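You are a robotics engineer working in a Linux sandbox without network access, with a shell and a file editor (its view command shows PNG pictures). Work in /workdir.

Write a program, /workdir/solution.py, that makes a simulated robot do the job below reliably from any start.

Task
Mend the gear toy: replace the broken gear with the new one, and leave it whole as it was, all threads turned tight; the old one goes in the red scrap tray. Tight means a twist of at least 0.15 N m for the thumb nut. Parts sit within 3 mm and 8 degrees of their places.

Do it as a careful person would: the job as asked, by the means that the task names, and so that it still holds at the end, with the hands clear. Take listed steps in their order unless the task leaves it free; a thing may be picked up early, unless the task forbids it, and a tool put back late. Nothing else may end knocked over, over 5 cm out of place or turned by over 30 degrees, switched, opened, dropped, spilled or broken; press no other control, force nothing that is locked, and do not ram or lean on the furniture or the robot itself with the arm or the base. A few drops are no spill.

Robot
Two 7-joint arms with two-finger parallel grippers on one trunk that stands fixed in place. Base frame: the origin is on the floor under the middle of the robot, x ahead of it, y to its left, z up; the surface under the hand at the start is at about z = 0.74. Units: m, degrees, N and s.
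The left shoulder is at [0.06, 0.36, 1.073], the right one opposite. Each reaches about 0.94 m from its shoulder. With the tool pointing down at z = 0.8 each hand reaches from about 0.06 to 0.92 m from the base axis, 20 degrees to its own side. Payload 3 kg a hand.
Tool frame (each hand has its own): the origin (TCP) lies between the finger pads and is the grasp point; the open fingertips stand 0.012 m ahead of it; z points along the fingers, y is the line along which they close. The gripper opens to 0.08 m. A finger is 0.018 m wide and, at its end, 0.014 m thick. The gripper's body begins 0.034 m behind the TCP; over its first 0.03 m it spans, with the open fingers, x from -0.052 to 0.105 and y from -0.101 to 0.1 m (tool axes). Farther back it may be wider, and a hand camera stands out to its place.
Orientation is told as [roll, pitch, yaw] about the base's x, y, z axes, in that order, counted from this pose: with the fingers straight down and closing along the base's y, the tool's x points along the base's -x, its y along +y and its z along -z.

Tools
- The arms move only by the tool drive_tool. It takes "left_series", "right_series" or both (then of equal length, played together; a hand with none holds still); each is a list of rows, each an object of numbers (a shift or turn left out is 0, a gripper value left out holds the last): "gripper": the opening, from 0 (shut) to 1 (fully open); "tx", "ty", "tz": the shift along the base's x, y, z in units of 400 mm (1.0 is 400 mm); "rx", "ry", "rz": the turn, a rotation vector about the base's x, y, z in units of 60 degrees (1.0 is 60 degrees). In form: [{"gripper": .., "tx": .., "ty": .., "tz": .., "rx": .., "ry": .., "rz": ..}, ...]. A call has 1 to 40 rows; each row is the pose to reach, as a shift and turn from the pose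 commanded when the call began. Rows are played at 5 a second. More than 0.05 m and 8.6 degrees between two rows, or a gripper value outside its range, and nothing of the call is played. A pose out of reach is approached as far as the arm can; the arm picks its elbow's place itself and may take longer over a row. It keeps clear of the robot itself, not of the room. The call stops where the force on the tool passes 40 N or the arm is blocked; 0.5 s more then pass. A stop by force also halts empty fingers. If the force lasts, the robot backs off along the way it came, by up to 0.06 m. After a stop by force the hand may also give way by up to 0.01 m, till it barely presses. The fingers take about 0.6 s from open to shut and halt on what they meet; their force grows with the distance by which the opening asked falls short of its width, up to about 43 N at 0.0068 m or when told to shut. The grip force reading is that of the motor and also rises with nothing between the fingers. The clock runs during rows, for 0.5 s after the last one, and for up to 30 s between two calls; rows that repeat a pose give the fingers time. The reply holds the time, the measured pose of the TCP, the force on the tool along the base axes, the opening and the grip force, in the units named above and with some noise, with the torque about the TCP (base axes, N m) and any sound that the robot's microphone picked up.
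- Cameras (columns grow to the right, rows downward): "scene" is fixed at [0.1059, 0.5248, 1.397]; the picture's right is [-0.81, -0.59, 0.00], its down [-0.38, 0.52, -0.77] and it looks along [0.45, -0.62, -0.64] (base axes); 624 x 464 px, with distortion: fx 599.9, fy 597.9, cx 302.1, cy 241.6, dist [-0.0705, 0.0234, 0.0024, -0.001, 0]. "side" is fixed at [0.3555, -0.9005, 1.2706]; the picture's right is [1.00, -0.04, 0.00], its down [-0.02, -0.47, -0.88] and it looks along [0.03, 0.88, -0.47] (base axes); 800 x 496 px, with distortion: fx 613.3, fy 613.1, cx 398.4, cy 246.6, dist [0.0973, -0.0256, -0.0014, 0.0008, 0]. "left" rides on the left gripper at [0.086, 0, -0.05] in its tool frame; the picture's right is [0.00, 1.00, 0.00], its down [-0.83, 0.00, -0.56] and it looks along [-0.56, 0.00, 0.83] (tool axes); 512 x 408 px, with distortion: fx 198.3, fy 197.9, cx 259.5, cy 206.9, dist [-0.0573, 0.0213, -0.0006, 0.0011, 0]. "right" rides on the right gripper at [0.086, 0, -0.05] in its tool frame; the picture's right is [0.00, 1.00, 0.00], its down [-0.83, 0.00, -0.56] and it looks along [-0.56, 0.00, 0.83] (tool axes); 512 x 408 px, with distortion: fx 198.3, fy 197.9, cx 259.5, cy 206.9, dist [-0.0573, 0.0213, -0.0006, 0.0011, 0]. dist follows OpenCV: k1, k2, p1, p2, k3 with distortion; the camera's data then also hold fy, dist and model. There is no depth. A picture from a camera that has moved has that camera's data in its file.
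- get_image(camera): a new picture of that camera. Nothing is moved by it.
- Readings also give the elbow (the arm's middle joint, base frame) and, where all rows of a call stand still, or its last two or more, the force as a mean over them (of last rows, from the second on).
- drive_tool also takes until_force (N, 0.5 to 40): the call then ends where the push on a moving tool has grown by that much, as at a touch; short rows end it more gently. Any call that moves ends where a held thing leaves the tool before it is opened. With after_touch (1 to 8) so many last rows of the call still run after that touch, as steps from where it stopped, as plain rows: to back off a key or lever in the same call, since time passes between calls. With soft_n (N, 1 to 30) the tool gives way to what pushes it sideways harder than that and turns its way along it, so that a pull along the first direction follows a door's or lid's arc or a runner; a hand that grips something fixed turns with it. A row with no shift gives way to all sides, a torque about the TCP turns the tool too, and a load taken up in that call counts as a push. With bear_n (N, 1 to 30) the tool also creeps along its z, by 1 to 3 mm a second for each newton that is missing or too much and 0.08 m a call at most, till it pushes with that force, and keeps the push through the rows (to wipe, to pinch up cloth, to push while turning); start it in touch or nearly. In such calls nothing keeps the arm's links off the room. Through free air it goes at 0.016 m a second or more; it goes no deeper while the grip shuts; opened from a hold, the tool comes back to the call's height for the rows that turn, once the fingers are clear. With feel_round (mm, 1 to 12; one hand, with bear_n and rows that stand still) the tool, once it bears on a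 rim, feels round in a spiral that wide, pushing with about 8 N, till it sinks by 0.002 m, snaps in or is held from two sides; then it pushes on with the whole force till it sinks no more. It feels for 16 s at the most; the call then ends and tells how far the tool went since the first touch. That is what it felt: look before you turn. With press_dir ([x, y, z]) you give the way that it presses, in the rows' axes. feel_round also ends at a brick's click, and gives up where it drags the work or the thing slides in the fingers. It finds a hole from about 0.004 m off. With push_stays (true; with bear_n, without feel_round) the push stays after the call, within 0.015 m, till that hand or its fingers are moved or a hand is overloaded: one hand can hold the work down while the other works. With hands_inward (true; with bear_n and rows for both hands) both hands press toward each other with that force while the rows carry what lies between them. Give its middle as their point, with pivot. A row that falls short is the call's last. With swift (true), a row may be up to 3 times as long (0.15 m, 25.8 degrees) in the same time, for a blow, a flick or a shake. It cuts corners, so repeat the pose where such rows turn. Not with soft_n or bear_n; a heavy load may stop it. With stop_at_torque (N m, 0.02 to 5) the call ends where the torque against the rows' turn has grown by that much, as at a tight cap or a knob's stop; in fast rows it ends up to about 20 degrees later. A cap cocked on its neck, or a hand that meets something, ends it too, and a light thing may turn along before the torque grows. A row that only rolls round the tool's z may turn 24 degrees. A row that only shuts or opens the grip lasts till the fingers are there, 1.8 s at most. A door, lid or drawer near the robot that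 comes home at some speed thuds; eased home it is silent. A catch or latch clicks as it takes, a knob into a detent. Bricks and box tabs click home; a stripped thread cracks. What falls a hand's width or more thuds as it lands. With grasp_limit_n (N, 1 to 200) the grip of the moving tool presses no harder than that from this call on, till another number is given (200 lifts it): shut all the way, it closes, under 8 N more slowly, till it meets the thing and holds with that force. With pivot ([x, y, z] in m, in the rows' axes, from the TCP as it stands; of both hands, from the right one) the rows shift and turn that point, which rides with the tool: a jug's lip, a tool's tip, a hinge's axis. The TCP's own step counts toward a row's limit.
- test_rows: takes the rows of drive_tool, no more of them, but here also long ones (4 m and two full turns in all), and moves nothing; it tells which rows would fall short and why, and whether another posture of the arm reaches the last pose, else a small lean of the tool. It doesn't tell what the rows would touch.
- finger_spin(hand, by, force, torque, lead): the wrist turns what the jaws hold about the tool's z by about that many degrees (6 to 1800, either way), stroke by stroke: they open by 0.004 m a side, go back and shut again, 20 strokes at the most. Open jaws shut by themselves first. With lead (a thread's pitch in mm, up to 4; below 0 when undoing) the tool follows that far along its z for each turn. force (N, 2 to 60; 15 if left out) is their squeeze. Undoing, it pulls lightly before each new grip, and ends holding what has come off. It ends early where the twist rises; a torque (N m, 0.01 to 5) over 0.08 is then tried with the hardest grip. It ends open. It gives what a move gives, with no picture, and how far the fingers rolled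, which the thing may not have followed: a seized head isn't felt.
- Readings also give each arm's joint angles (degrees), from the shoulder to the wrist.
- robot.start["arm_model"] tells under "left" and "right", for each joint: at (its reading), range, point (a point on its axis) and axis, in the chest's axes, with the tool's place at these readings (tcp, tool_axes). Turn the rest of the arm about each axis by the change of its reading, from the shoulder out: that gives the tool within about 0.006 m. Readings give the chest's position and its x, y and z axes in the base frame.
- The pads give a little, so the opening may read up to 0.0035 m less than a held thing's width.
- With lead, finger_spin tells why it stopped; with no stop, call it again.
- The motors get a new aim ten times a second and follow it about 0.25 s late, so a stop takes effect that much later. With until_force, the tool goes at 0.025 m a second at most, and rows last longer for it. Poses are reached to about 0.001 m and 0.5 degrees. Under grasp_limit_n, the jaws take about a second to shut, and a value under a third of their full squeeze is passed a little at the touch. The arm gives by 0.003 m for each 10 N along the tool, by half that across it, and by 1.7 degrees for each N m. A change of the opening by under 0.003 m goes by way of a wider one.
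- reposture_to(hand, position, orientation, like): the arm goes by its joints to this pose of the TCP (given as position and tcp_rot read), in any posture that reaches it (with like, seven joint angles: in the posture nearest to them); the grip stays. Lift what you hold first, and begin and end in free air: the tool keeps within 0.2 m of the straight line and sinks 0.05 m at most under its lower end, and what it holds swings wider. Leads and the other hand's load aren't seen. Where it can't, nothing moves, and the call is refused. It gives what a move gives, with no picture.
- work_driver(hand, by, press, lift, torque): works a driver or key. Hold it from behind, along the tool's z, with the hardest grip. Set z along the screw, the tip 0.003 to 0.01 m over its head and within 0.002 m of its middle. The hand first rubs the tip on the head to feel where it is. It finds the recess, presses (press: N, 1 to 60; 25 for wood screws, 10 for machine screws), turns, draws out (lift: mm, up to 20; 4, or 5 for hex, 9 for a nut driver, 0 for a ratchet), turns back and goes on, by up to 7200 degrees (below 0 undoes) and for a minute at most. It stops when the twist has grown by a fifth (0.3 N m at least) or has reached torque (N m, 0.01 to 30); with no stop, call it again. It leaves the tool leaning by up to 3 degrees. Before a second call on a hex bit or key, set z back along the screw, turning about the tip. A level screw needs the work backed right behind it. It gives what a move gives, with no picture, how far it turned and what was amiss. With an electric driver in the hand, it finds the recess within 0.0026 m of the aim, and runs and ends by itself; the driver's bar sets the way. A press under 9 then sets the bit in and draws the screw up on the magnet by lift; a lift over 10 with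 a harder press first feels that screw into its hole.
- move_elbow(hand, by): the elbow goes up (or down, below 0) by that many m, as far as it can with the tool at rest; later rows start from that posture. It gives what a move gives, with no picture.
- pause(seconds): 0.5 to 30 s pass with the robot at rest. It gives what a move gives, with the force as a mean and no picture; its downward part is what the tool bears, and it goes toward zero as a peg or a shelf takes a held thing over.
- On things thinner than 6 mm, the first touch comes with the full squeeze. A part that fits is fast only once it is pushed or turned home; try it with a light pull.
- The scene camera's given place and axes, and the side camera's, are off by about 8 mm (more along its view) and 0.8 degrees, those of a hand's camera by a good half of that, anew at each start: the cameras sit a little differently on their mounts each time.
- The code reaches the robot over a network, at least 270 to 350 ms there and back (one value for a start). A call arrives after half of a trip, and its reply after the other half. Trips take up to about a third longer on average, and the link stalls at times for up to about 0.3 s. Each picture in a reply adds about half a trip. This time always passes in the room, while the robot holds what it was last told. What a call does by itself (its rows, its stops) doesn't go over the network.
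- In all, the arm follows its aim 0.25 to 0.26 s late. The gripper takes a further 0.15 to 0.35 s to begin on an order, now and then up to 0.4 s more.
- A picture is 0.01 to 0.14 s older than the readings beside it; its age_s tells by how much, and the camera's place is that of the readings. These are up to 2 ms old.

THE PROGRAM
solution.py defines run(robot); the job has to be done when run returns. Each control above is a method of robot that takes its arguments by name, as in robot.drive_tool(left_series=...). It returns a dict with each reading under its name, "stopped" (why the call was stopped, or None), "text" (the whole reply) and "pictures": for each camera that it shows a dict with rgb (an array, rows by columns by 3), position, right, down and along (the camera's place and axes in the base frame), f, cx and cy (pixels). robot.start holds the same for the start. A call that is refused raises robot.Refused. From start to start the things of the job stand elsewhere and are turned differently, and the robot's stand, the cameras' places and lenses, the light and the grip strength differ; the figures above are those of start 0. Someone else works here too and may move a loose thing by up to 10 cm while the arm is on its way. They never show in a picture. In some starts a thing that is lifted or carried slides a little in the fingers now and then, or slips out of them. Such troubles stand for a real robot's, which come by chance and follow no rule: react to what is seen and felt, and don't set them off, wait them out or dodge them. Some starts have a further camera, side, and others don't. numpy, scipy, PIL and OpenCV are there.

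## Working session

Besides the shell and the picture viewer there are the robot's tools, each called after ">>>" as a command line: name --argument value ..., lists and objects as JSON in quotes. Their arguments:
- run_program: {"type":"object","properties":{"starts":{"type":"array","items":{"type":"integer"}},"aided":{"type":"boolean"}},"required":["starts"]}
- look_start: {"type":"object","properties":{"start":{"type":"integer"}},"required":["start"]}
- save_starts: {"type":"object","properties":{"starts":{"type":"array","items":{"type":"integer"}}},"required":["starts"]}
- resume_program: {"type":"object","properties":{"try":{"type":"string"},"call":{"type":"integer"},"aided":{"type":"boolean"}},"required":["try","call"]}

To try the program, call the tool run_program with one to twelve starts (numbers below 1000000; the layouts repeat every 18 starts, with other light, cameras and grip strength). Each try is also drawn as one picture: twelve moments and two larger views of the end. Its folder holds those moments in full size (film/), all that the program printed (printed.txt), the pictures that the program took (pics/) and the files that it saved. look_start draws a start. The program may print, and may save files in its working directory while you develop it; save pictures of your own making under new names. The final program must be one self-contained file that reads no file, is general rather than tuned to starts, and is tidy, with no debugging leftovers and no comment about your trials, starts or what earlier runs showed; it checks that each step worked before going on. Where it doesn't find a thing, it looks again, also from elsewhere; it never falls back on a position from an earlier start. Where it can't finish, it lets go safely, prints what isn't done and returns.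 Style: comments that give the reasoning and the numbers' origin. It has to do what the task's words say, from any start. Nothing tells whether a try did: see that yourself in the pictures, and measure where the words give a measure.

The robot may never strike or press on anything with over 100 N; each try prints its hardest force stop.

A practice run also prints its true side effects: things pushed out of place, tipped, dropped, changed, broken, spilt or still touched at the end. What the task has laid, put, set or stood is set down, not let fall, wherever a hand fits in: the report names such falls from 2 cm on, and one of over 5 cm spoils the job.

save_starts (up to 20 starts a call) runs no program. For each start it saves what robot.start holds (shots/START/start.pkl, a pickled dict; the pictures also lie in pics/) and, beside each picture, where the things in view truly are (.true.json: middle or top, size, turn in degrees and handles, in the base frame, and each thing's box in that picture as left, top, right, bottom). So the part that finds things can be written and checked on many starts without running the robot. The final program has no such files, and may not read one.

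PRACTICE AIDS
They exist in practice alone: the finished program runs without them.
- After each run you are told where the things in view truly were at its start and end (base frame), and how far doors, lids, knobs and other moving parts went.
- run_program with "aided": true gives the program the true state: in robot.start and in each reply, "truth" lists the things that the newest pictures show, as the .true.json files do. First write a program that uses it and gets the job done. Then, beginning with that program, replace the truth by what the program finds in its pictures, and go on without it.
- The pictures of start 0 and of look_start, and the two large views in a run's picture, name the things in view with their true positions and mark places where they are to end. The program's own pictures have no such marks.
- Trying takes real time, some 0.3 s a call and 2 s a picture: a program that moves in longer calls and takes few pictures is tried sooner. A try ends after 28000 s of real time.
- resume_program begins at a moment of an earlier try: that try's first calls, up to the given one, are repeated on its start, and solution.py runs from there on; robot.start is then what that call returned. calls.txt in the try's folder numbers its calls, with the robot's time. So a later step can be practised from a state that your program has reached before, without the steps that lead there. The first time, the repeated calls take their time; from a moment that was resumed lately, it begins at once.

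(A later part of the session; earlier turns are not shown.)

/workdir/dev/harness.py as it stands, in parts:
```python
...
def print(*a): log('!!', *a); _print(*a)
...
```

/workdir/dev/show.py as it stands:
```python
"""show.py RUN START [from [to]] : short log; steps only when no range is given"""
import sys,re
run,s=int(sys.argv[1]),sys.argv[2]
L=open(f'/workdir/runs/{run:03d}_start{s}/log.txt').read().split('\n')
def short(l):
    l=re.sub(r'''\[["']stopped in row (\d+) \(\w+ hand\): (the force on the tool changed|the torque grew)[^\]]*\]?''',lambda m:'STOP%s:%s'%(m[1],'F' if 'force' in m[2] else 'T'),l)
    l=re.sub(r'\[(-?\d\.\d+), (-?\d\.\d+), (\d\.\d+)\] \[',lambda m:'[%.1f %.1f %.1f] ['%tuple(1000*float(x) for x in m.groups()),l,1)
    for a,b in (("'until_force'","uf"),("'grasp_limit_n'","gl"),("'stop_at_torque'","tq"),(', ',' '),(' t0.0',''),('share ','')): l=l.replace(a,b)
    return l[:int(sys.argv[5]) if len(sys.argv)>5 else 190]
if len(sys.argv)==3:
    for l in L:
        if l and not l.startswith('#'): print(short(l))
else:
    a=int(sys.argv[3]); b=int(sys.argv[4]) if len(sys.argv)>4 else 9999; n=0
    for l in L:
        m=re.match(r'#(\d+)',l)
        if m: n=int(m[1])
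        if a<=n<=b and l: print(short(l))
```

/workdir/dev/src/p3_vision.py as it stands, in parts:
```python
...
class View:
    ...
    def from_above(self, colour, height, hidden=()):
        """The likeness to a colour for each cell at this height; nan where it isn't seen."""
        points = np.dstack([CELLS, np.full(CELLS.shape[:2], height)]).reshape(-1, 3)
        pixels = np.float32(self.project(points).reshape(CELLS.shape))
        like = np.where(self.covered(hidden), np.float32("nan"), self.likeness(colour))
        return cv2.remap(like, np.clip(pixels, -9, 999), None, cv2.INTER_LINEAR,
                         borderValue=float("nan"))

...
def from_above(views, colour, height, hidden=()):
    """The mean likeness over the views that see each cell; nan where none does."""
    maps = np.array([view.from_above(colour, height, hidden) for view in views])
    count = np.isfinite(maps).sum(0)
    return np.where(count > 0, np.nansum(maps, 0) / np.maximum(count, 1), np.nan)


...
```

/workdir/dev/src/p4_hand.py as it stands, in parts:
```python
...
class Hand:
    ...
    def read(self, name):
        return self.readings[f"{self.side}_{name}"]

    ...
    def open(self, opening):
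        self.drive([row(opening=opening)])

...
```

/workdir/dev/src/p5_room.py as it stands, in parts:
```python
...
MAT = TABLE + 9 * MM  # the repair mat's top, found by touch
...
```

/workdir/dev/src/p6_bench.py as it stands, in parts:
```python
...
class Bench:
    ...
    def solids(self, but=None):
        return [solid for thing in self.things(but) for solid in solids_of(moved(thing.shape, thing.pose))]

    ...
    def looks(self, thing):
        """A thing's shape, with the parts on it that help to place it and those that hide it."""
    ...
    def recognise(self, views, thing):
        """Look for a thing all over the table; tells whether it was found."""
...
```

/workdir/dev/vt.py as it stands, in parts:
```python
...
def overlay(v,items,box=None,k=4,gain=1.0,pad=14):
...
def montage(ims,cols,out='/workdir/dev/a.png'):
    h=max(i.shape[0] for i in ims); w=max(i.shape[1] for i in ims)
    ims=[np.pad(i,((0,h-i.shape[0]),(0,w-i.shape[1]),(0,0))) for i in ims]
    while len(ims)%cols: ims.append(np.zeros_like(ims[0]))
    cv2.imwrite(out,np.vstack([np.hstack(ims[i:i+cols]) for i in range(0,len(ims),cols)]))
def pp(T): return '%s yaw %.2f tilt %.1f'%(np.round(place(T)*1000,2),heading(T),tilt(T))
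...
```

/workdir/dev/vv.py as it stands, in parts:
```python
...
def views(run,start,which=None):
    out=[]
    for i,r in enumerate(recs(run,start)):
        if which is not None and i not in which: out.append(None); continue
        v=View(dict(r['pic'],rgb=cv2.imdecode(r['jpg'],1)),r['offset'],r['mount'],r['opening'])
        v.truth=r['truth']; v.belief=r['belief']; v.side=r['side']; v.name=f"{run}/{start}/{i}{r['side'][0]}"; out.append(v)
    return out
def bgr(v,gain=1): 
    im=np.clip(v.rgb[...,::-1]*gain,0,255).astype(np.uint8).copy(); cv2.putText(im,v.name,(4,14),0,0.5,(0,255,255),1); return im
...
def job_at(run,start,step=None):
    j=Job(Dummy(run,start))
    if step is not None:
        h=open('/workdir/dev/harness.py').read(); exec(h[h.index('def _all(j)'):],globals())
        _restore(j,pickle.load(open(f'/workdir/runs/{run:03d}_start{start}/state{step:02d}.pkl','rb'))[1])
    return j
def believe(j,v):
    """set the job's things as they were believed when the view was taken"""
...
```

```bash
cd /workdir; python3 dev/show.py 37 15 | head -60;  python3 dev/show.py 37 11 | head -48
```

```text
== 0 find the things call 0 real 0 cpu 1
   recognise toy True (381.3 -91.8 749.0 y-89.8)TRUE [0.38 -0.089] y-90.0 t0 z[0.749 0.805]
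   mount [-1.07  4.81 -3.07  0.11  0.5   0.1 ] (380.4 -89.5 749.0 y-89.6) TRUE [0.38 -0.089] y-90.0 t0 z[0.749 0.805]
   mount [-0.57  0.46  2.15  0.62  0.12 -0.34] (380.4 -89.5 749.0 y-89.5) TRUE [0.38 -0.089] y-90.0 t0 z[0.749 0.805]
   recognise scrap tray True (474.6 164.2 749.0 y90.4)TRUE [0.474 0.161] y-90.0 t0 z[0.749 0.773]
   recognise new gear True (493.8 -235.5 749.0 y2.4)TRUE [0.494 -0.236] y116.0 t0 z[0.749 0.769]
== 1 pull off the flower wheel call 20 real 89 cpu 15
   measure toy True 0.76 (380.4 -89.9 749.0 y-89.5) change (0.4 0.0 0.0 y-0.0) TRUE [0.38 -0.089] y-90.0 t0 z[0.749 0.805]
   measure toy True 0.91 (380.2 -89.8 749.0 y-89.6) change (-0.1 -0.2 0.0 y-0.1) TRUE [0.38 -0.09] y-90.0 t0 z[0.749 0.805]
   hold flower wheel 0.65 in tool [12.7 -0.  39.6] was [13.   0.  39.8] turned [-0.1 -0.1  0.2] (464.8 -335.1 769.4 y-74.8 t0.1) TRUE [0.465 -0.337] y-75.0 t0 z[0.769 0.807]
   measure flower wheel True 0.93 (465.2 -335.3 749.0 y-74.8) change (0.1 -0.2 0.0 y0.1) TRUE [0.466 -0.337] y-75.0 t0 z[0.749 0.787]
== 2 pull off the crank call 47 real 274 cpu 26
   measure toy True 0.88 (380.3 -88.7 749.0 y-89.6) change (-1.1 0.1 0.0 y-0.0) TRUE [0.38 -0.089] y-90.0 t0 z[0.749 0.805]
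   measure toy True 0.85 (380.5 -89.0 749.0 y-89.6) change (0.3 0.2 0.0 y-0.0) TRUE [0.38 -0.089] y-90.0 t0 z[0.749 0.805]
   hold crank 0.60 in tool [ 5.1  0.1 18.7] was [ 5.6  0.  18.7] turned [-0.  -1.   0.8] (493.1 -34.1 769.9 y-164.7 t1.4) TRUE [0.483 -0.037] y-164.0 t0 z[0.77 0.814]
   measure crank True 0.70 (496.4 -35.7 749.0 y-163.9) change (-0.4 0.1 0.0 y0.0) TRUE [0.486 -0.039] y-163.0 t0 z[0.749 0.793]
== 3 unscrew a thumb nut call 72 real 453 cpu 35
   measure toy True 0.82 (380.7 -89.2 749.0 y-89.5) change (0.3 0.2 0.0 y0.1) TRUE [0.381 -0.089] y-89.0 t0 z[0.749 0.805]
   hold thumb nut 0.60 in tool [ 0.4 -0.  21.9] was [ 0.4  0.  21.8] turned [0.  0.9 0. ] (284.8 -185.5 769.8 y-119.4 t0.9) TRUE [0.285 -0.185] y23.0 t0 z[0.77 0.784]
   measure thumb nut True 0.68 (285.1 -183.9 749.0 y-119.4) change (-0.1 0.0 0.0 y-0.0) TRUE [0.285 -0.184] y23.0 t0 z[0.749 0.763]
== 4 unscrew a thumb nut call 114 real 787 cpu 37
   measure toy True 0.88 (380.5 -89.2 749.0 y-89.2) change (-0.1 -0.2 0.0 y0.3) TRUE [0.381 -0.089] y-89.0 t0 z[0.749 0.805]
   hold thumb nut 0.72 in tool [-0.9 -0.  22.6] was [-0.2  0.  23.1] turned [0.  0.  0.1] (285.4 23.4 771.2 y-148.8 t0.3) TRUE [0.285 0.023] y-90.0 t2 z[0.771 0.786]
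   measure thumb nut True 0.45 (284.9 26.2 749.0 y-149.3) change (0.3 -0.6 0.0 y-0.0) TRUE [0.285 0.026] y-90.0 t0 z[0.749 0.763]
== 5 lift off the cover call 159 real 1134 cpu 41
   measure toy True 0.95 (380.5 -88.9 749.0 y-89.1) change (-0.3 -0.1 0.0 y0.1) TRUE [0.381 -0.089] y-89.0 t0 z[0.749 0.805]
   hold cover 0.00 in tool [-0.1  0.  13.1] was [-0.1  0.  13.1] turned [0. 0. 0.] (331.6 175.8 770.2 y-89.1 t0.3) TRUE [0.332 0.176] y-89.0 t0 z[0.77 0.782]
   measure cover True 0.43 (328.7 173.9 749.0 y-88.8) change (-0.1 -0.2 0.0 y0.3) TRUE [0.329 0.174] y-89.0 t0 z[0.749 0.76]
== 6 put the broken gear in the tray call 176 real 1279 cpu 71
   measure toy True 0.82 (380.3 -89.1 749.0 y-89.0) change (0.2 -0.2 0.0 y0.1) TRUE [0.381 -0.089] y-89.0 t0 z[0.749 0.805]
   hold broken gear 0.77 in tool [ 1.3 -0.2 23. ] was [ 0.4  0.  23.3] turned [ 0.1  0.7 -2.1] (475.1 162.9 799.5 y-87.1 t0.8) TRUE [0.478 0.164] y-87.0 t0 z[0.798 0.819]
   measure scrap tray True 0.79 (474.5 161.5 749.0 y90.1) change (-2.6 0.0 0.0 y-0.4) TRUE [0.475 0.161] y-90.0 t0 z[0.749 0.773]
   measure broken gear False 0.39 (474.7 163.9 753.0 y-89.8) change (-2.0 -0.8 0.0 y0.3) TRUE [0.478 0.163] y-90.0 t0 z[0.753 0.773]
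!! Trying again: the broken gear isn't where it was.
   recognise broken gear True (609.6 383.9 749.0 y-88.4)TRUE [0.478 0.163] y-90.0 t0 z[0.753 0.773]
   measure broken gear False 0.06 (608.2 384.4 749.0 y-89.1) change (-0.6 -1.4 0.0 y-0.6) TRUE [0.478 0.163] y-90.0 t0 z[0.753 0.773]
!! Trying again: the broken gear isn't where it was.
   recognise broken gear False 
   recognise broken gear False 
   recognise broken gear True (609.2 381.0 749.0 y-86.7)TRUE [0.478 0.163] y-90.0 t0 z[0.753 0.773]
   measure broken gear False 0.07 (607.9 381.7 749.0 y-82.3) change (-0.7 -1.3 0.0 y4.4) TRUE [0.478 0.163] y-90.0 t0 z[0.753 0.773]
!! Trying again: the broken gear isn't where it was.
   recognise broken gear False 
   recognise broken gear False 
   recognise broken gear True (609.0 381.9 749.0 y-92.6)TRUE [0.478 0.163] y-90.0 t0 z[0.753 0.773]
   measure broken gear False 0.07 (609.1 384.2 749.0 y-89.8) change (-2.4 0.0 0.0 y2.8) TRUE [0.478 0.163] y-90.0 t0 z[0.753 0.773]
!! Trying again: the broken gear isn't where it was.
   recognise broken gear False 
   recognise broken gear False 
   recognise broken gear True (613.4 380.4 749.0 y-84.8)TRUE [0.478 0.163] y-90.0 t0 z[0.753 0.773]
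   measure broken gear False 0.03 (612.7 378.7 749.0 y-89.8) change (1.7 -0.8 0.0 y-5.0) TRUE [0.478 0.163] y-90.0 t0 z[0.753 0.773]
!! Trying again: the broken gear isn't where it was.
   recognise broken gear False 
   recognise broken gear False 
   recognise broken gear True (610.0 379.0 749.0 y-78.6)TRUE [0.478 0.163] y-90.0 t0 z[0.753 0.773]
   measure broken gear False 0.07 (609.7 381.1 749.0 y-75.3) change (-2.2 0.2 0.0 y3.3) TRUE [0.478 0.163] y-90.0 t0 z[0.753 0.773]
!! GAVE UP at 6 put the broken gear in the tray the broken gear isn't where it was
== 0 find the things call 0 real 0 cpu 1
   recognise toy True (368.0 -256.2 749.0 y-83.7)TRUE [0.369 -0.26] y-83.0 t0 z[0.749 0.805]
   mount [  2.16  -1.13 -10.67  -0.13   0.55   0.13] (369.3 -259.7 749.0 y-83.1) TRUE [0.369 -0.26] y-83.0 t0 z[0.749 0.805]
   mount [-2.52  1.1  -4.61 -0.4   0.24  0.2 ] (369.6 -259.6 749.0 y-83.1) TRUE [0.369 -0.26] y-83.0 t0 z[0.749 0.805]
   recognise scrap tray True (523.0 -72.4 749.0 y67.9)TRUE [0.523 -0.075] y-113.0 t0 z[0.749 0.773]
   recognise new gear True (410.0 -56.4 749.0 y35.0)TRUE [0.409 -0.061] y70.0 t0 z[0.749 0.769]
== 1 pull off the flower wheel call 19 real 85 cpu 14
   measure toy True 0.71 (369.8 -260.5 749.0 y-83.0) change (0.8 0.1 0.0 y0.1) TRUE [0.369 -0.26] y-83.0 t0 z[0.749 0.805]
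   measure toy True 0.88 (369.7 -260.0 749.0 y-83.2) change (-0.4 -0.1 0.0 y-0.2) TRUE [0.369 -0.26] y-83.0 t0 z[0.749 0.805]
   hold flower wheel 0.63 in tool [12.5 -0.  39.7] was [12.5  0.  40. ] turned [ 0.  -0.1 -0. ] (493.8 -468.6 770.3 y-68.4 t0.5) TRUE [0.495 -0.471] y-68.0 t0 z[0.77 0.808]
   measure flower wheel True 0.93 (496.6 -471.4 749.0 y-67.8) change (0.7 0.0 0.0 y0.0) TRUE [0.497 -0.473] y-68.0 t0 z[0.749 0.787]
== 2 pull off the crank call 46 real 261 cpu 25
   measure toy True 0.55 (369.6 -260.2 749.0 y-83.2) change (0.1 -0.1 0.0 y-0.0) TRUE [0.37 -0.26] y-83.0 t0 z[0.749 0.805]
   measure toy True 0.85 (370.6 -260.0 749.0 y-82.9) change (-0.1 1.1 0.0 y0.3) TRUE [0.37 -0.261] y-83.0 t0 z[0.749 0.805]
   hold crank 0.53 in tool [ 5.6 -0.1 18.4] was [ 5.9  0.  18.7] turned [0.  0.1 0.6] (316.6 -94.1 770.2 y-68.0 t0.6) TRUE [0.32 -0.105] y-69.0 t1 z[0.769 0.814]
   measure crank True 0.71 (314.4 -95.7 749.0 y-69.0) change (-0.0 0.2 0.0 y-1.1) TRUE [0.318 -0.106] y-68.0 t0 z[0.749 0.793]
== 3 unscrew a thumb nut call 71 real 435 cpu 32
   measure toy True 0.96 (370.3 -260.0 749.0 y-83.2) change (-0.0 -0.3 0.0 y-0.3) TRUE [0.37 -0.261] y-83.0 t0 z[0.749 0.805]
   hold thumb nut 0.64 in tool [-1.2 -0.  21.4] was [-0.2  0.  22.2] turned [-0.  -0.5  0. ] (479.0 -319.4 770.4 y-83.1 t0.4) TRUE [0.48 -0.319] y59.0 t0 z[0.771 0.785]
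   measure thumb nut True 0.76 (481.7 -320.7 749.0 y-83.1) change (0.1 1.3 0.0 y-0.0) TRUE [0.481 -0.321] y59.0 t0 z[0.749 0.763]
== 4 unscrew a thumb nut call 112 real 781 cpu 34
   measure toy True 0.81 (370.2 -259.2 749.0 y-83.1) change (-0.8 -0.0 0.0 y0.1) TRUE [0.37 -0.26] y-83.0 t0 z[0.749 0.805]
   hold thumb nut 0.81 in tool [-0.8  0.  21.8] was [-0.6  0.  22.1] turned [-0.  -0.6 -0.1] (314.8 -34.4 769.1 y-172.6 t0.5) TRUE [0.314 -0.033] y-116.0 t0 z[0.769 0.784]
   measure thumb nut True 0.83 (314.4 -34.9 749.0 y-173.6) change (1.1 -0.7 0.0 y-0.0) TRUE [0.314 -0.035] y-117.0 t0 z[0.749 0.763]
== 5 lift off the cover call 161 real 1156 cpu 40
   measure toy True 0.97 (370.9 -259.0 749.0 y-82.1) change (-0.2 0.7 0.0 y0.9) TRUE [0.371 -0.259] y-82.0 t0 z[0.749 0.805]
   hold cover 0.51 in tool [-1.2 -0.  14.5] was [-0.6  0.  13.9] turned [-0.1  0.3  0. ] (374.5 100.2 768.4 y-82.1 t0.5) TRUE [0.374 0.101] y-82.0 t0 z[0.769 0.78]
   measure cover False 0.31 (376.5 99.8 749.0 y-82.1) change (-0.6 0.7 0.0 y0.1) TRUE [0.376 0.099] y-82.0 t0 z[0.749 0.76]
!! Trying again: the cover isn't where it was.
   recognise cover True (376.9 100.4 749.0 y-82.0)TRUE [0.376 0.099] y-82.0 t0 z[0.749 0.76]
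== 6 put the broken gear in the tray call 180 real 1311 cpu 76
   measure toy True 0.82 (370.8 -259.3 749.0 y-82.2) change (0.3 -0.1 0.0 y-0.1) TRUE [0.371 -0.259] y-82.0 t0 z[0.749 0.805]
   hold broken gear 0.66 in tool [-0.1  0.3 24. ] was [-0.4  0.  23.1] turned [-0.1  1.8  6.8] (520.3 -70.5 796.3 y-59.0 t1.8) TRUE [0.523 -0.07] y-61.0 t1 z[0.796 0.818]
   measure scrap tray False 0.38 (524.4 -74.9 749.0 y67.2) change (-1.8 -2.2 0.0 y-0.7) TRUE [0.523 -0.075] y-113.0 t0 z[0.749 0.773]
!! Trying again: the scrap tray isn't where it was.
   recognise scrap tray True (522.1 -75.6 749.0 y67.7)TRUE [0.523 -0.075] y-113.0 t0 z[0.749 0.773]
   hold broken gear 0.61 in tool [-0.1  0.2 23.9] was [-0.1  0.3 24. ] turned [0.  0.2 0.7] (519.6 -75.1 797.8 y-23.4 t0.4) TRUE [0.521 -0.073] y-24.0 t3 z[0.797 0.82]
   measure scrap tray False 0.35 (523.8 -75.7 749.0 y67.5) change (0.6 -1.6 0.0 y-0.2) TRUE [0.523 -0.075] y-113.0 t0 z[0.749 0.773]
!! Trying again: the scrap tray isn't where it was.
   recognise scrap tray True (522.1 -75.5 749.0 y67.6)TRUE [0.523 -0.075] y-113.0 t0 z[0.749 0.773]
   hold broken gear 0.61 in tool [ 0.1  0.1 24. ] was [-0.1  0.2 23.9] turned [0.  0.4 0. ] (521.7 -77.6 797.7 y-22.4 t0.1) TRUE [0.523 -0.075] y-23.0 t3 z[0.797 0.82]
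   measure scrap tray False 0.33 (523.7 -75.5 749.0 y67.5) change (0.6 -1.4 0.0 y-0.1) TRUE [0.523 -0.075] y-113.0 t0 z[0.749 0.773]
!! Trying again: the scrap tray isn't where it was.
   recognise scrap tray True (522.5 -75.5 749.0 y67.8)TRUE [0.523 -0.075] y-113.0 t0 z[0.749 0.773]
   hold broken gear 0.59 in tool [ 0.3  0.1 24. ] was [ 0.1  0.1 24. ] turned [-0.   0.6  0.2] (520.3 -75.6 796.8 y-22.3 t0.9) TRUE [0.522 -0.073] y-23.0 t3 z[0.796 0.82]
   measure scrap tray False 0.34 (523.8 -75.6 749.0 y67.5) change (0.4 -1.2 0.0 y-0.3) TRUE [0.523 -0.075] y-113.0 t0 z[0.749 0.773]
!! Trying again: the scrap tray isn't where it was.
   recognise scrap tray True (522.1 -75.7 749.0 y67.5)TRUE [0.523 -0.075] y-113.0 t0 z[0.749 0.773]/workdir/dev/show.py:7: DeprecationWarning: 'count' is passed as positional argument
  l=re.sub(r'\[(-?\d\.\d+), (-?\d\.\d+), (\d\.\d+)\] \[',lambda m:'[%.1f %.1f %.1f] ['%tuple(1000*float(x) for x in m.groups()),l,1)
/workdir/dev/show.py:7: DeprecationWarning: 'count' is passed as positional argument
  l=re.sub(r'\[(-?\d\.\d+), (-?\d\.\d+), (\d\.\d+)\] \[',lambda m:'[%.1f %.1f %.1f] ['%tuple(1000*float(x) for x in m.groups()),l,1)
```

```bash
cd /workdir; sed -i 's/,l,1)$/,l,count=1)/' dev/show.py; python3 dev/show.py 37 1 | head -5; grep -n "pic" runs/037_start15/log.txt | sed -n '17,26p' | tr '\n' ' '; cat > dev/t1.py <<'EOF'
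exec(open('/workdir/dev/vv.py').read())
ims=[]
V=views(37,1,[0,1]); j=job_at(37,1); j.recognise(V[:2],j.toy); print(pp(j.toy.pose))
mat=from_above(V[:2],'mat',MAT,j.solids())
ims+=[bgr(V[0]),bgr(V[1]),np.dstack([np.uint8(np.nan_to_num(mat)*255)]*3)[::-1,::-1][:,30:542]]
for s,idx in ((15,(23,24,26,27)),(11,(23,24,27,28))):
    V=views(37,s,idx); j=job_at(37,s)
    for i in idx:
        v=V[i]; believe(j,v)
        ims.append(overlay(v,[(j.looks(t),t.pose) for t in (j.cover,j.tray,j.old_gear) if t.carrier is not j.toy],box=(0,0,512,360),k=1))
montage(ims,4)
EOF
python3 dev/t1.py
```

```text
== 0 find the things call 0 real 0 cpu 1
   recognise toy True (572.9 -122.8 749.0 y-123.4)TRUE [0.578 -0.124] y-123.0 t0 z[0.749 0.805]
!! Trying again: the repair mat isn't in sight.
   recognise toy True (572.8 -123.0 749.0 y-123.3)TRUE [0.578 -0.124] y-123.0 t0 z[0.749 0.805]
!! Trying again: the repair mat isn't in sight.
92:#75 pic16 left 127:#109 pic17 left 133:#114 pic18 left 137:#116 pic19 left 176:#154 pic20 left 182:#159 pic21 left 187:#162 pic22 right 197:#171 pic23 right 203:#176 pic24 right 207:#178 pic25 right [ 572.91 -122.79  749.  ] yaw -123.40 tilt 0.0
```

View /workdir/dev/a.png

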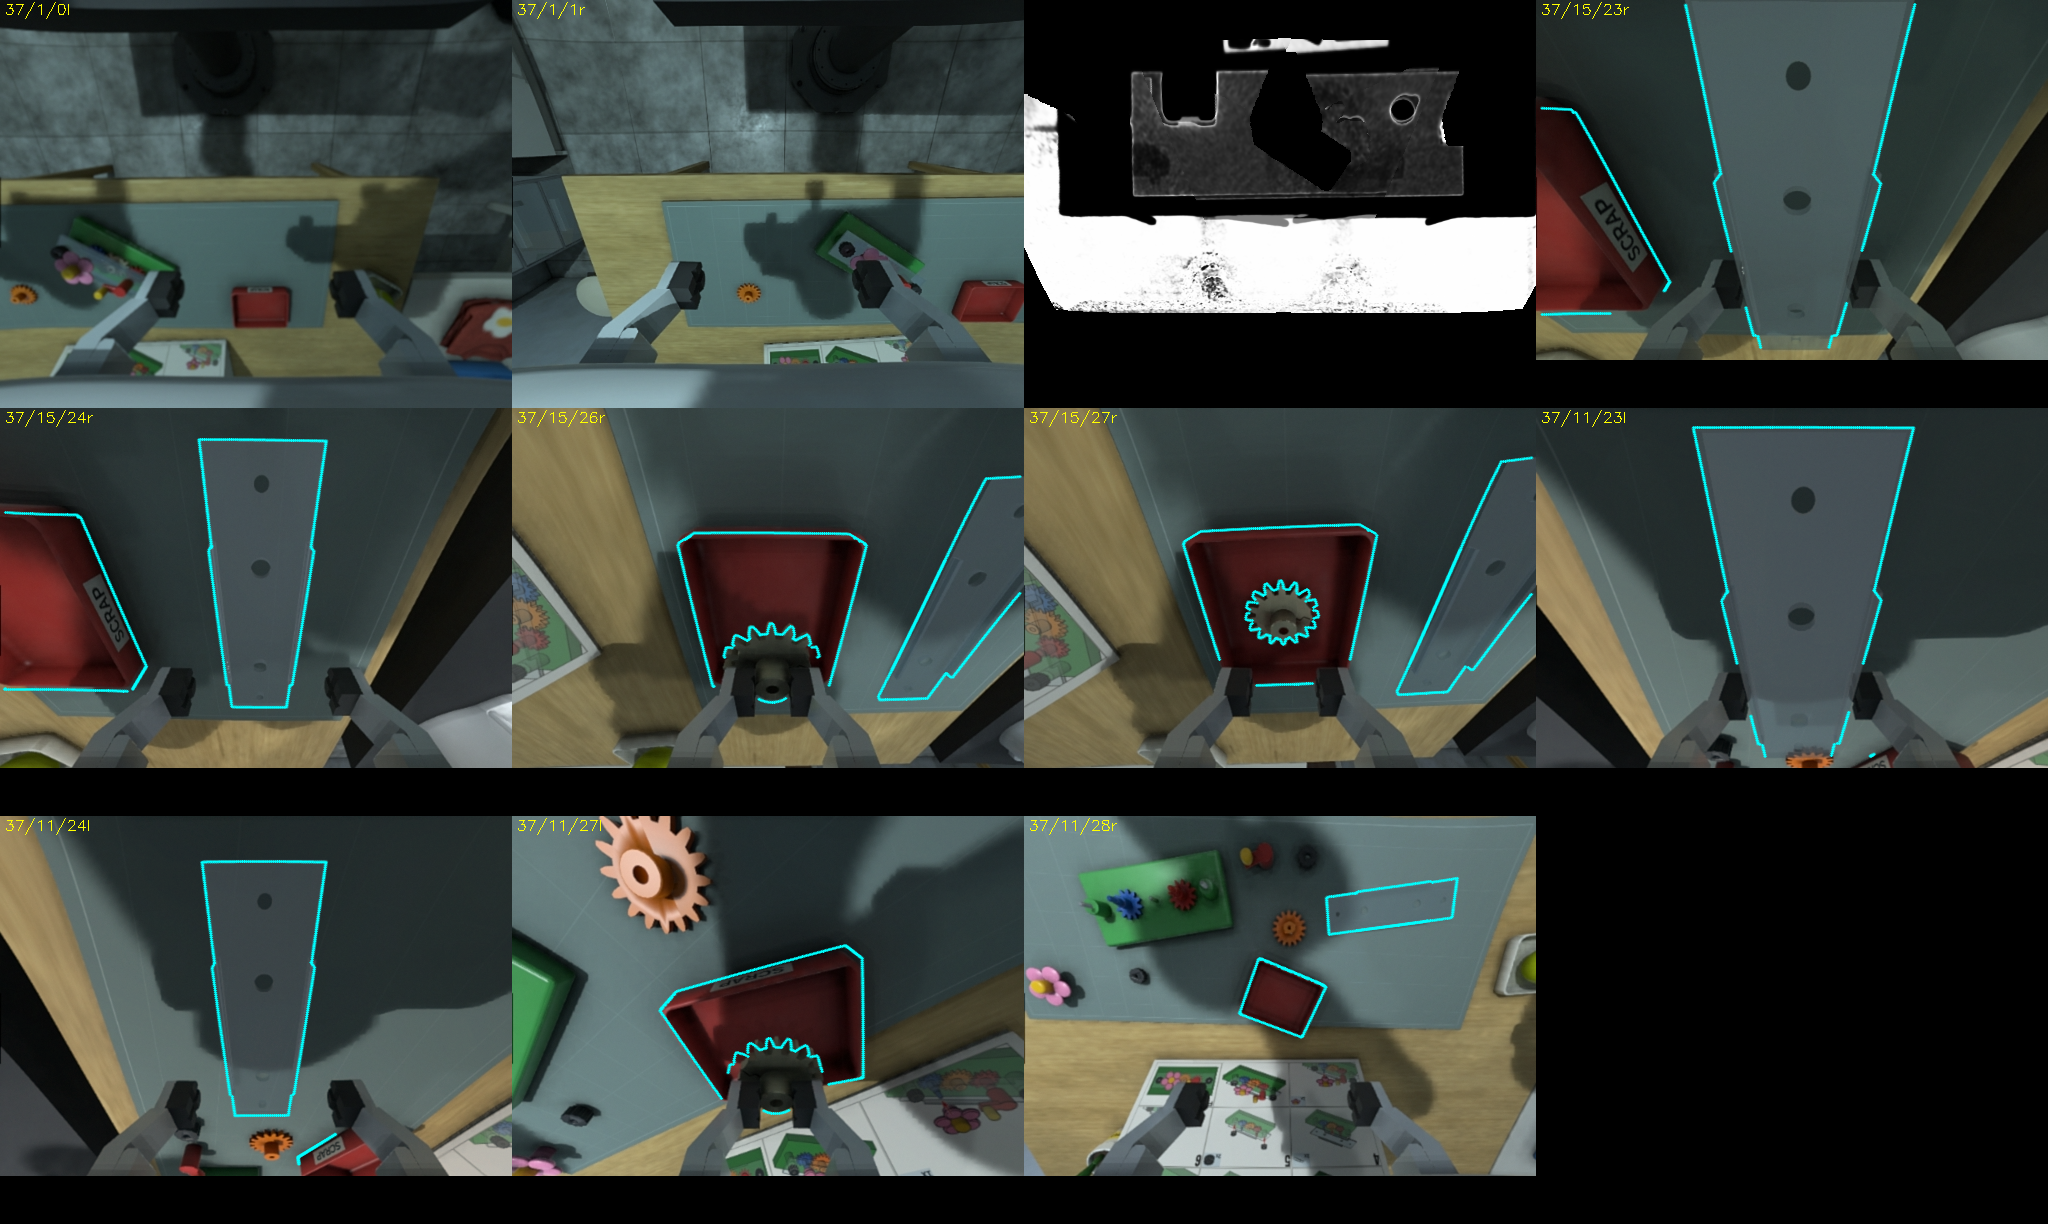

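```bash
cd /workdir; wc -l dev/src/*.py dev/*.py; cat dev/src/p1_geometry.py dev/src/p2_shapes.py
```

```text
    87 dev/src/p1_geometry.py
    99 dev/src/p2_shapes.py
   304 dev/src/p3_vision.py
   175 dev/src/p4_hand.py
   113 dev/src/p5_room.py
   353 dev/src/p6_bench.py
   348 dev/src/p7_job.py
     8 dev/build.py
    20 dev/col.py
     8 dev/ed.py
   101 dev/harness.py
    21 dev/lay.py
   125 dev/lib0.py
    14 dev/mont.py
    18 dev/show.py
    11 dev/summ.py
    11 dev/t1.py
    20 dev/t2.py
    15 dev/t3.py
    25 dev/t4.py
     5 dev/t5.py
    25 dev/t6.py
    10 dev/t7.py
    16 dev/tile.py
    74 dev/vt.py
    45 dev/vv.py
     8 dev/x_cal.py
  2059 total
import functools
import itertools

import cv2
import numpy as np
from scipy.spatial import ConvexHull, cKDTree
from scipy.spatial.transform import Rotation

# ---------------------------------------------------------------------------
# Poses. A pose is a 4 x 4 matrix; lengths are in m and angles in degrees.
# ---------------------------------------------------------------------------

MM = 0.001
FINGERS_DOWN = np.diag([-1.0, 1.0, -1.0, 1.0])  # the tool at roll, pitch and yaw 0


def shift(x=0.0, y=0.0, z=0.0):
    pose = np.eye(4)
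    pose[:3, 3] = x, y, z
    return pose


def turn(x=0.0, y=0.0, z=0.0):
    """The pose turned by this rotation vector."""
    pose = np.eye(4)
    pose[:3, :3] = Rotation.from_rotvec([x, y, z], degrees=True).as_matrix()
    return pose


def inverse(pose):
    return np.linalg.inv(pose)


def carried(pose, points):
    return np.asarray(points) @ pose[:3, :3].T + pose[:3, 3]


def place(pose):
    return pose[:3, 3].copy()


def heading(pose):
    """The direction of the pose's x axis, seen from above."""
    return float(np.degrees(np.arctan2(pose[1, 0], pose[0, 0])))


def tilt(pose):
    return float(np.degrees(np.arccos(np.clip(pose[2, 2], -1, 1))))


def turn_between(start, end):
    """The rotation vector, in base axes, that takes one pose to the other."""
    return Rotation.from_matrix(end[:3, :3] @ start[:3, :3].T).as_rotvec(degrees=True)


def wrap(angle, period=360.0):
    return (angle + period / 2) % period - period / 2


def level(point, yaw):
    return shift(*point) @ turn(z=yaw)


def raised(pose, height):
    return shift(z=height) @ pose


def spun(pose, angle):
    """The pose turned about the vertical through its own origin."""
    return level(place(pose), angle) @ shift(*-place(pose)) @ pose


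def apart(first, second):
    """The distance of two poses, seen from above."""
    return float(np.linalg.norm(first[:2, 3] - second[:2, 3]))


def tool_pose(point, yaw, lean=0.0):
    """Fingers down at a point; with lean > 0 the hand's back leans to its camera's side."""
    return level(point, yaw) @ turn(y=-lean) @ FINGERS_DOWN


def tool_yaw(pose):
    """Taken from the closing line, which a lean leaves alone."""
    return float(np.degrees(np.arctan2(-pose[0, 1], pose[1, 1])))


# ---------------------------------------------------------------------------
# The things, as unions of convex solids. Sizes are in mm, measured in pictures
# and between the fingers. Each thing's origin is the middle of its underside.
# The toy's x runs from the crank's end to the flower's end.
# ---------------------------------------------------------------------------

def ring(radius, z, x=0.0, y=0.0, corners=24):
    angle = np.arange(corners) * 2 * np.pi / corners
    return np.c_[x + radius * np.cos(angle), y + radius * np.sin(angle), np.full(corners, z)]


def lathe(profile, x=0.0, y=0.0):
    """A round solid from pairs of radius and height."""
    return np.vstack([ring(radius, z, x, y) for radius, z in profile]) * MM


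def rod(radius, bottom, top, x=0.0, y=0.0):
    return lathe([(radius, bottom), (radius, top)], x, y)


def block(xs, ys, zs):
    return np.array(list(itertools.product(xs, ys, zs))) * MM


def slab(length, width, corner, profile):
    """A plate with round corners; the profile gives pairs of inset and height."""
    return np.vstack([lathe([(corner - inset, z) for inset, z in profile],
                            i * (length / 2 - corner), j * (width / 2 - corner))
                      for i in (-1, 1) for j in (-1, 1)])


def ellipsoid(radii, centre):
    steps = np.radians(np.arange(-90, 91, 22.5))
    ball = np.vstack([ring(np.cos(a), np.sin(a), corners=16) for a in steps])
    return (ball * radii + centre) * MM


def around(solid, count):
    return [carried(turn(z=360 * k / count), solid) for k in range(count)]


def toothed(count, root, tip, half_widths):
    """A gear's disc with one tooth along x; the widths are at its root, middle and tip."""
    radii = (root - 1, (root + tip) / 2, tip)
    tooth = np.vstack([block([r], [-half, half], [0, 5.6]) for r, half in zip(radii, half_widths)])
    return [rod(root, 0, 5.6)] + around(tooth, count)


def moved(shape, pose, colour=True):
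    """The shape at another pose; without colour it only hides what is behind it."""
    return [(name if colour else None, [carried(pose, solid) for solid in solids])
            for name, solids in shape]


def small_gear(colour):
    return [(colour, toothed(12, 14.6, 20.2, (2.27, 2.12, 1.05))
             + [rod(6.3, 0, 21), rod(5.1, 0, 29), lathe([(3.5, 0), (3.5, 38.4), (2.5, 39.4)])])]


def big_gear(colour):
    return [(colour, toothed(16, 20.1, 26.3, (2.24, 1.61, 0.72)) + [rod(8.6, 0, 20)])]


# A shape lists (colour, solids) from the bottom up, so that later ones hide earlier ones.
BASE = [("green", [slab(209.3, 99.2, 3.8, [(1.1, -0.3), (0, 2.4), (0, 14), (1.1, 16.7),
                                           (3.8, 17.8)])]),
        (None, [solid for x in (-84, 84) for solid in (rod(9, 17, 41, x), rod(3, 41, 56, x))])]
COVER = [("clear", [block([-100, 100], [-27, 27], [0, 4])]
          + [block([-55, 55], [side * 24.5, side * 27], [0, 11]) for side in (-1, 1)])]
NUT = [("black", [lathe([(9.5, 0.4), (12.65, 3), (12.65, 13.2)])])]
CRANK = [("red", [rod(10.7, 0.4, 25.6), block([0, 31.4], [-6.5, 6.5], [20.5, 25])]),
         ("yellow", [lathe([(6, 25.5), (7.45, 37), (7.15, 41.5), (5, 44)], 25)])]
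FLOWER = [("pink", [rod(7, 0, 21)] + around(ellipsoid([13.2, 13.6, 4.7], [21.5, 0, 21]), 5)),
          ("yellow", [lathe([(10.4, 23.2), (10.6, 31.6), (10.3, 35.4), (8.4, 37.6)])])]
TRAY = [("red", [block([-58, 58], [-48, 48], [0, 4])]
         + [block([-58, 58], [side * 46, side * 49], [0, 24]) for side in (-1, 1)]
         + [block([side * 56, side * 59], [-48, 48], [0, 24]) for side in (-1, 1)])]


def pads(opening):
    """The black finger pads in the tool frame: a block each, with a round boss inside."""
    half = opening / MM / 2
    boss = lathe([(6.4, half), (7.5, half + 1.85)], y=6)[:, [0, 2, 1]]
    pad = block([-10.7, 8.4], [half + 0.85, half + 9.45], [-4.2, 9.95])
    return [("black", [solid * [1, side, 1] for solid in (pad, boss) for side in (-1, 1)])]


def finger_solids(opening):
    """Pads and links in the tool frame, a little larger than they are."""
    half = opening / MM / 2
    solids = []
    for side in (-1, 1):
        pad = block([-10, 10], [side * (half - 0.5), side * (half + 16)], [-12, 13.5])
        link = np.vstack([block([-11, 11], [side * (half + 4), side * (half + 17)], [-4]),
                          block([-20, 20], [side * (half + 10), side * (half + 50)], [-34])])
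        solids += [pad, link]
    return solids
```

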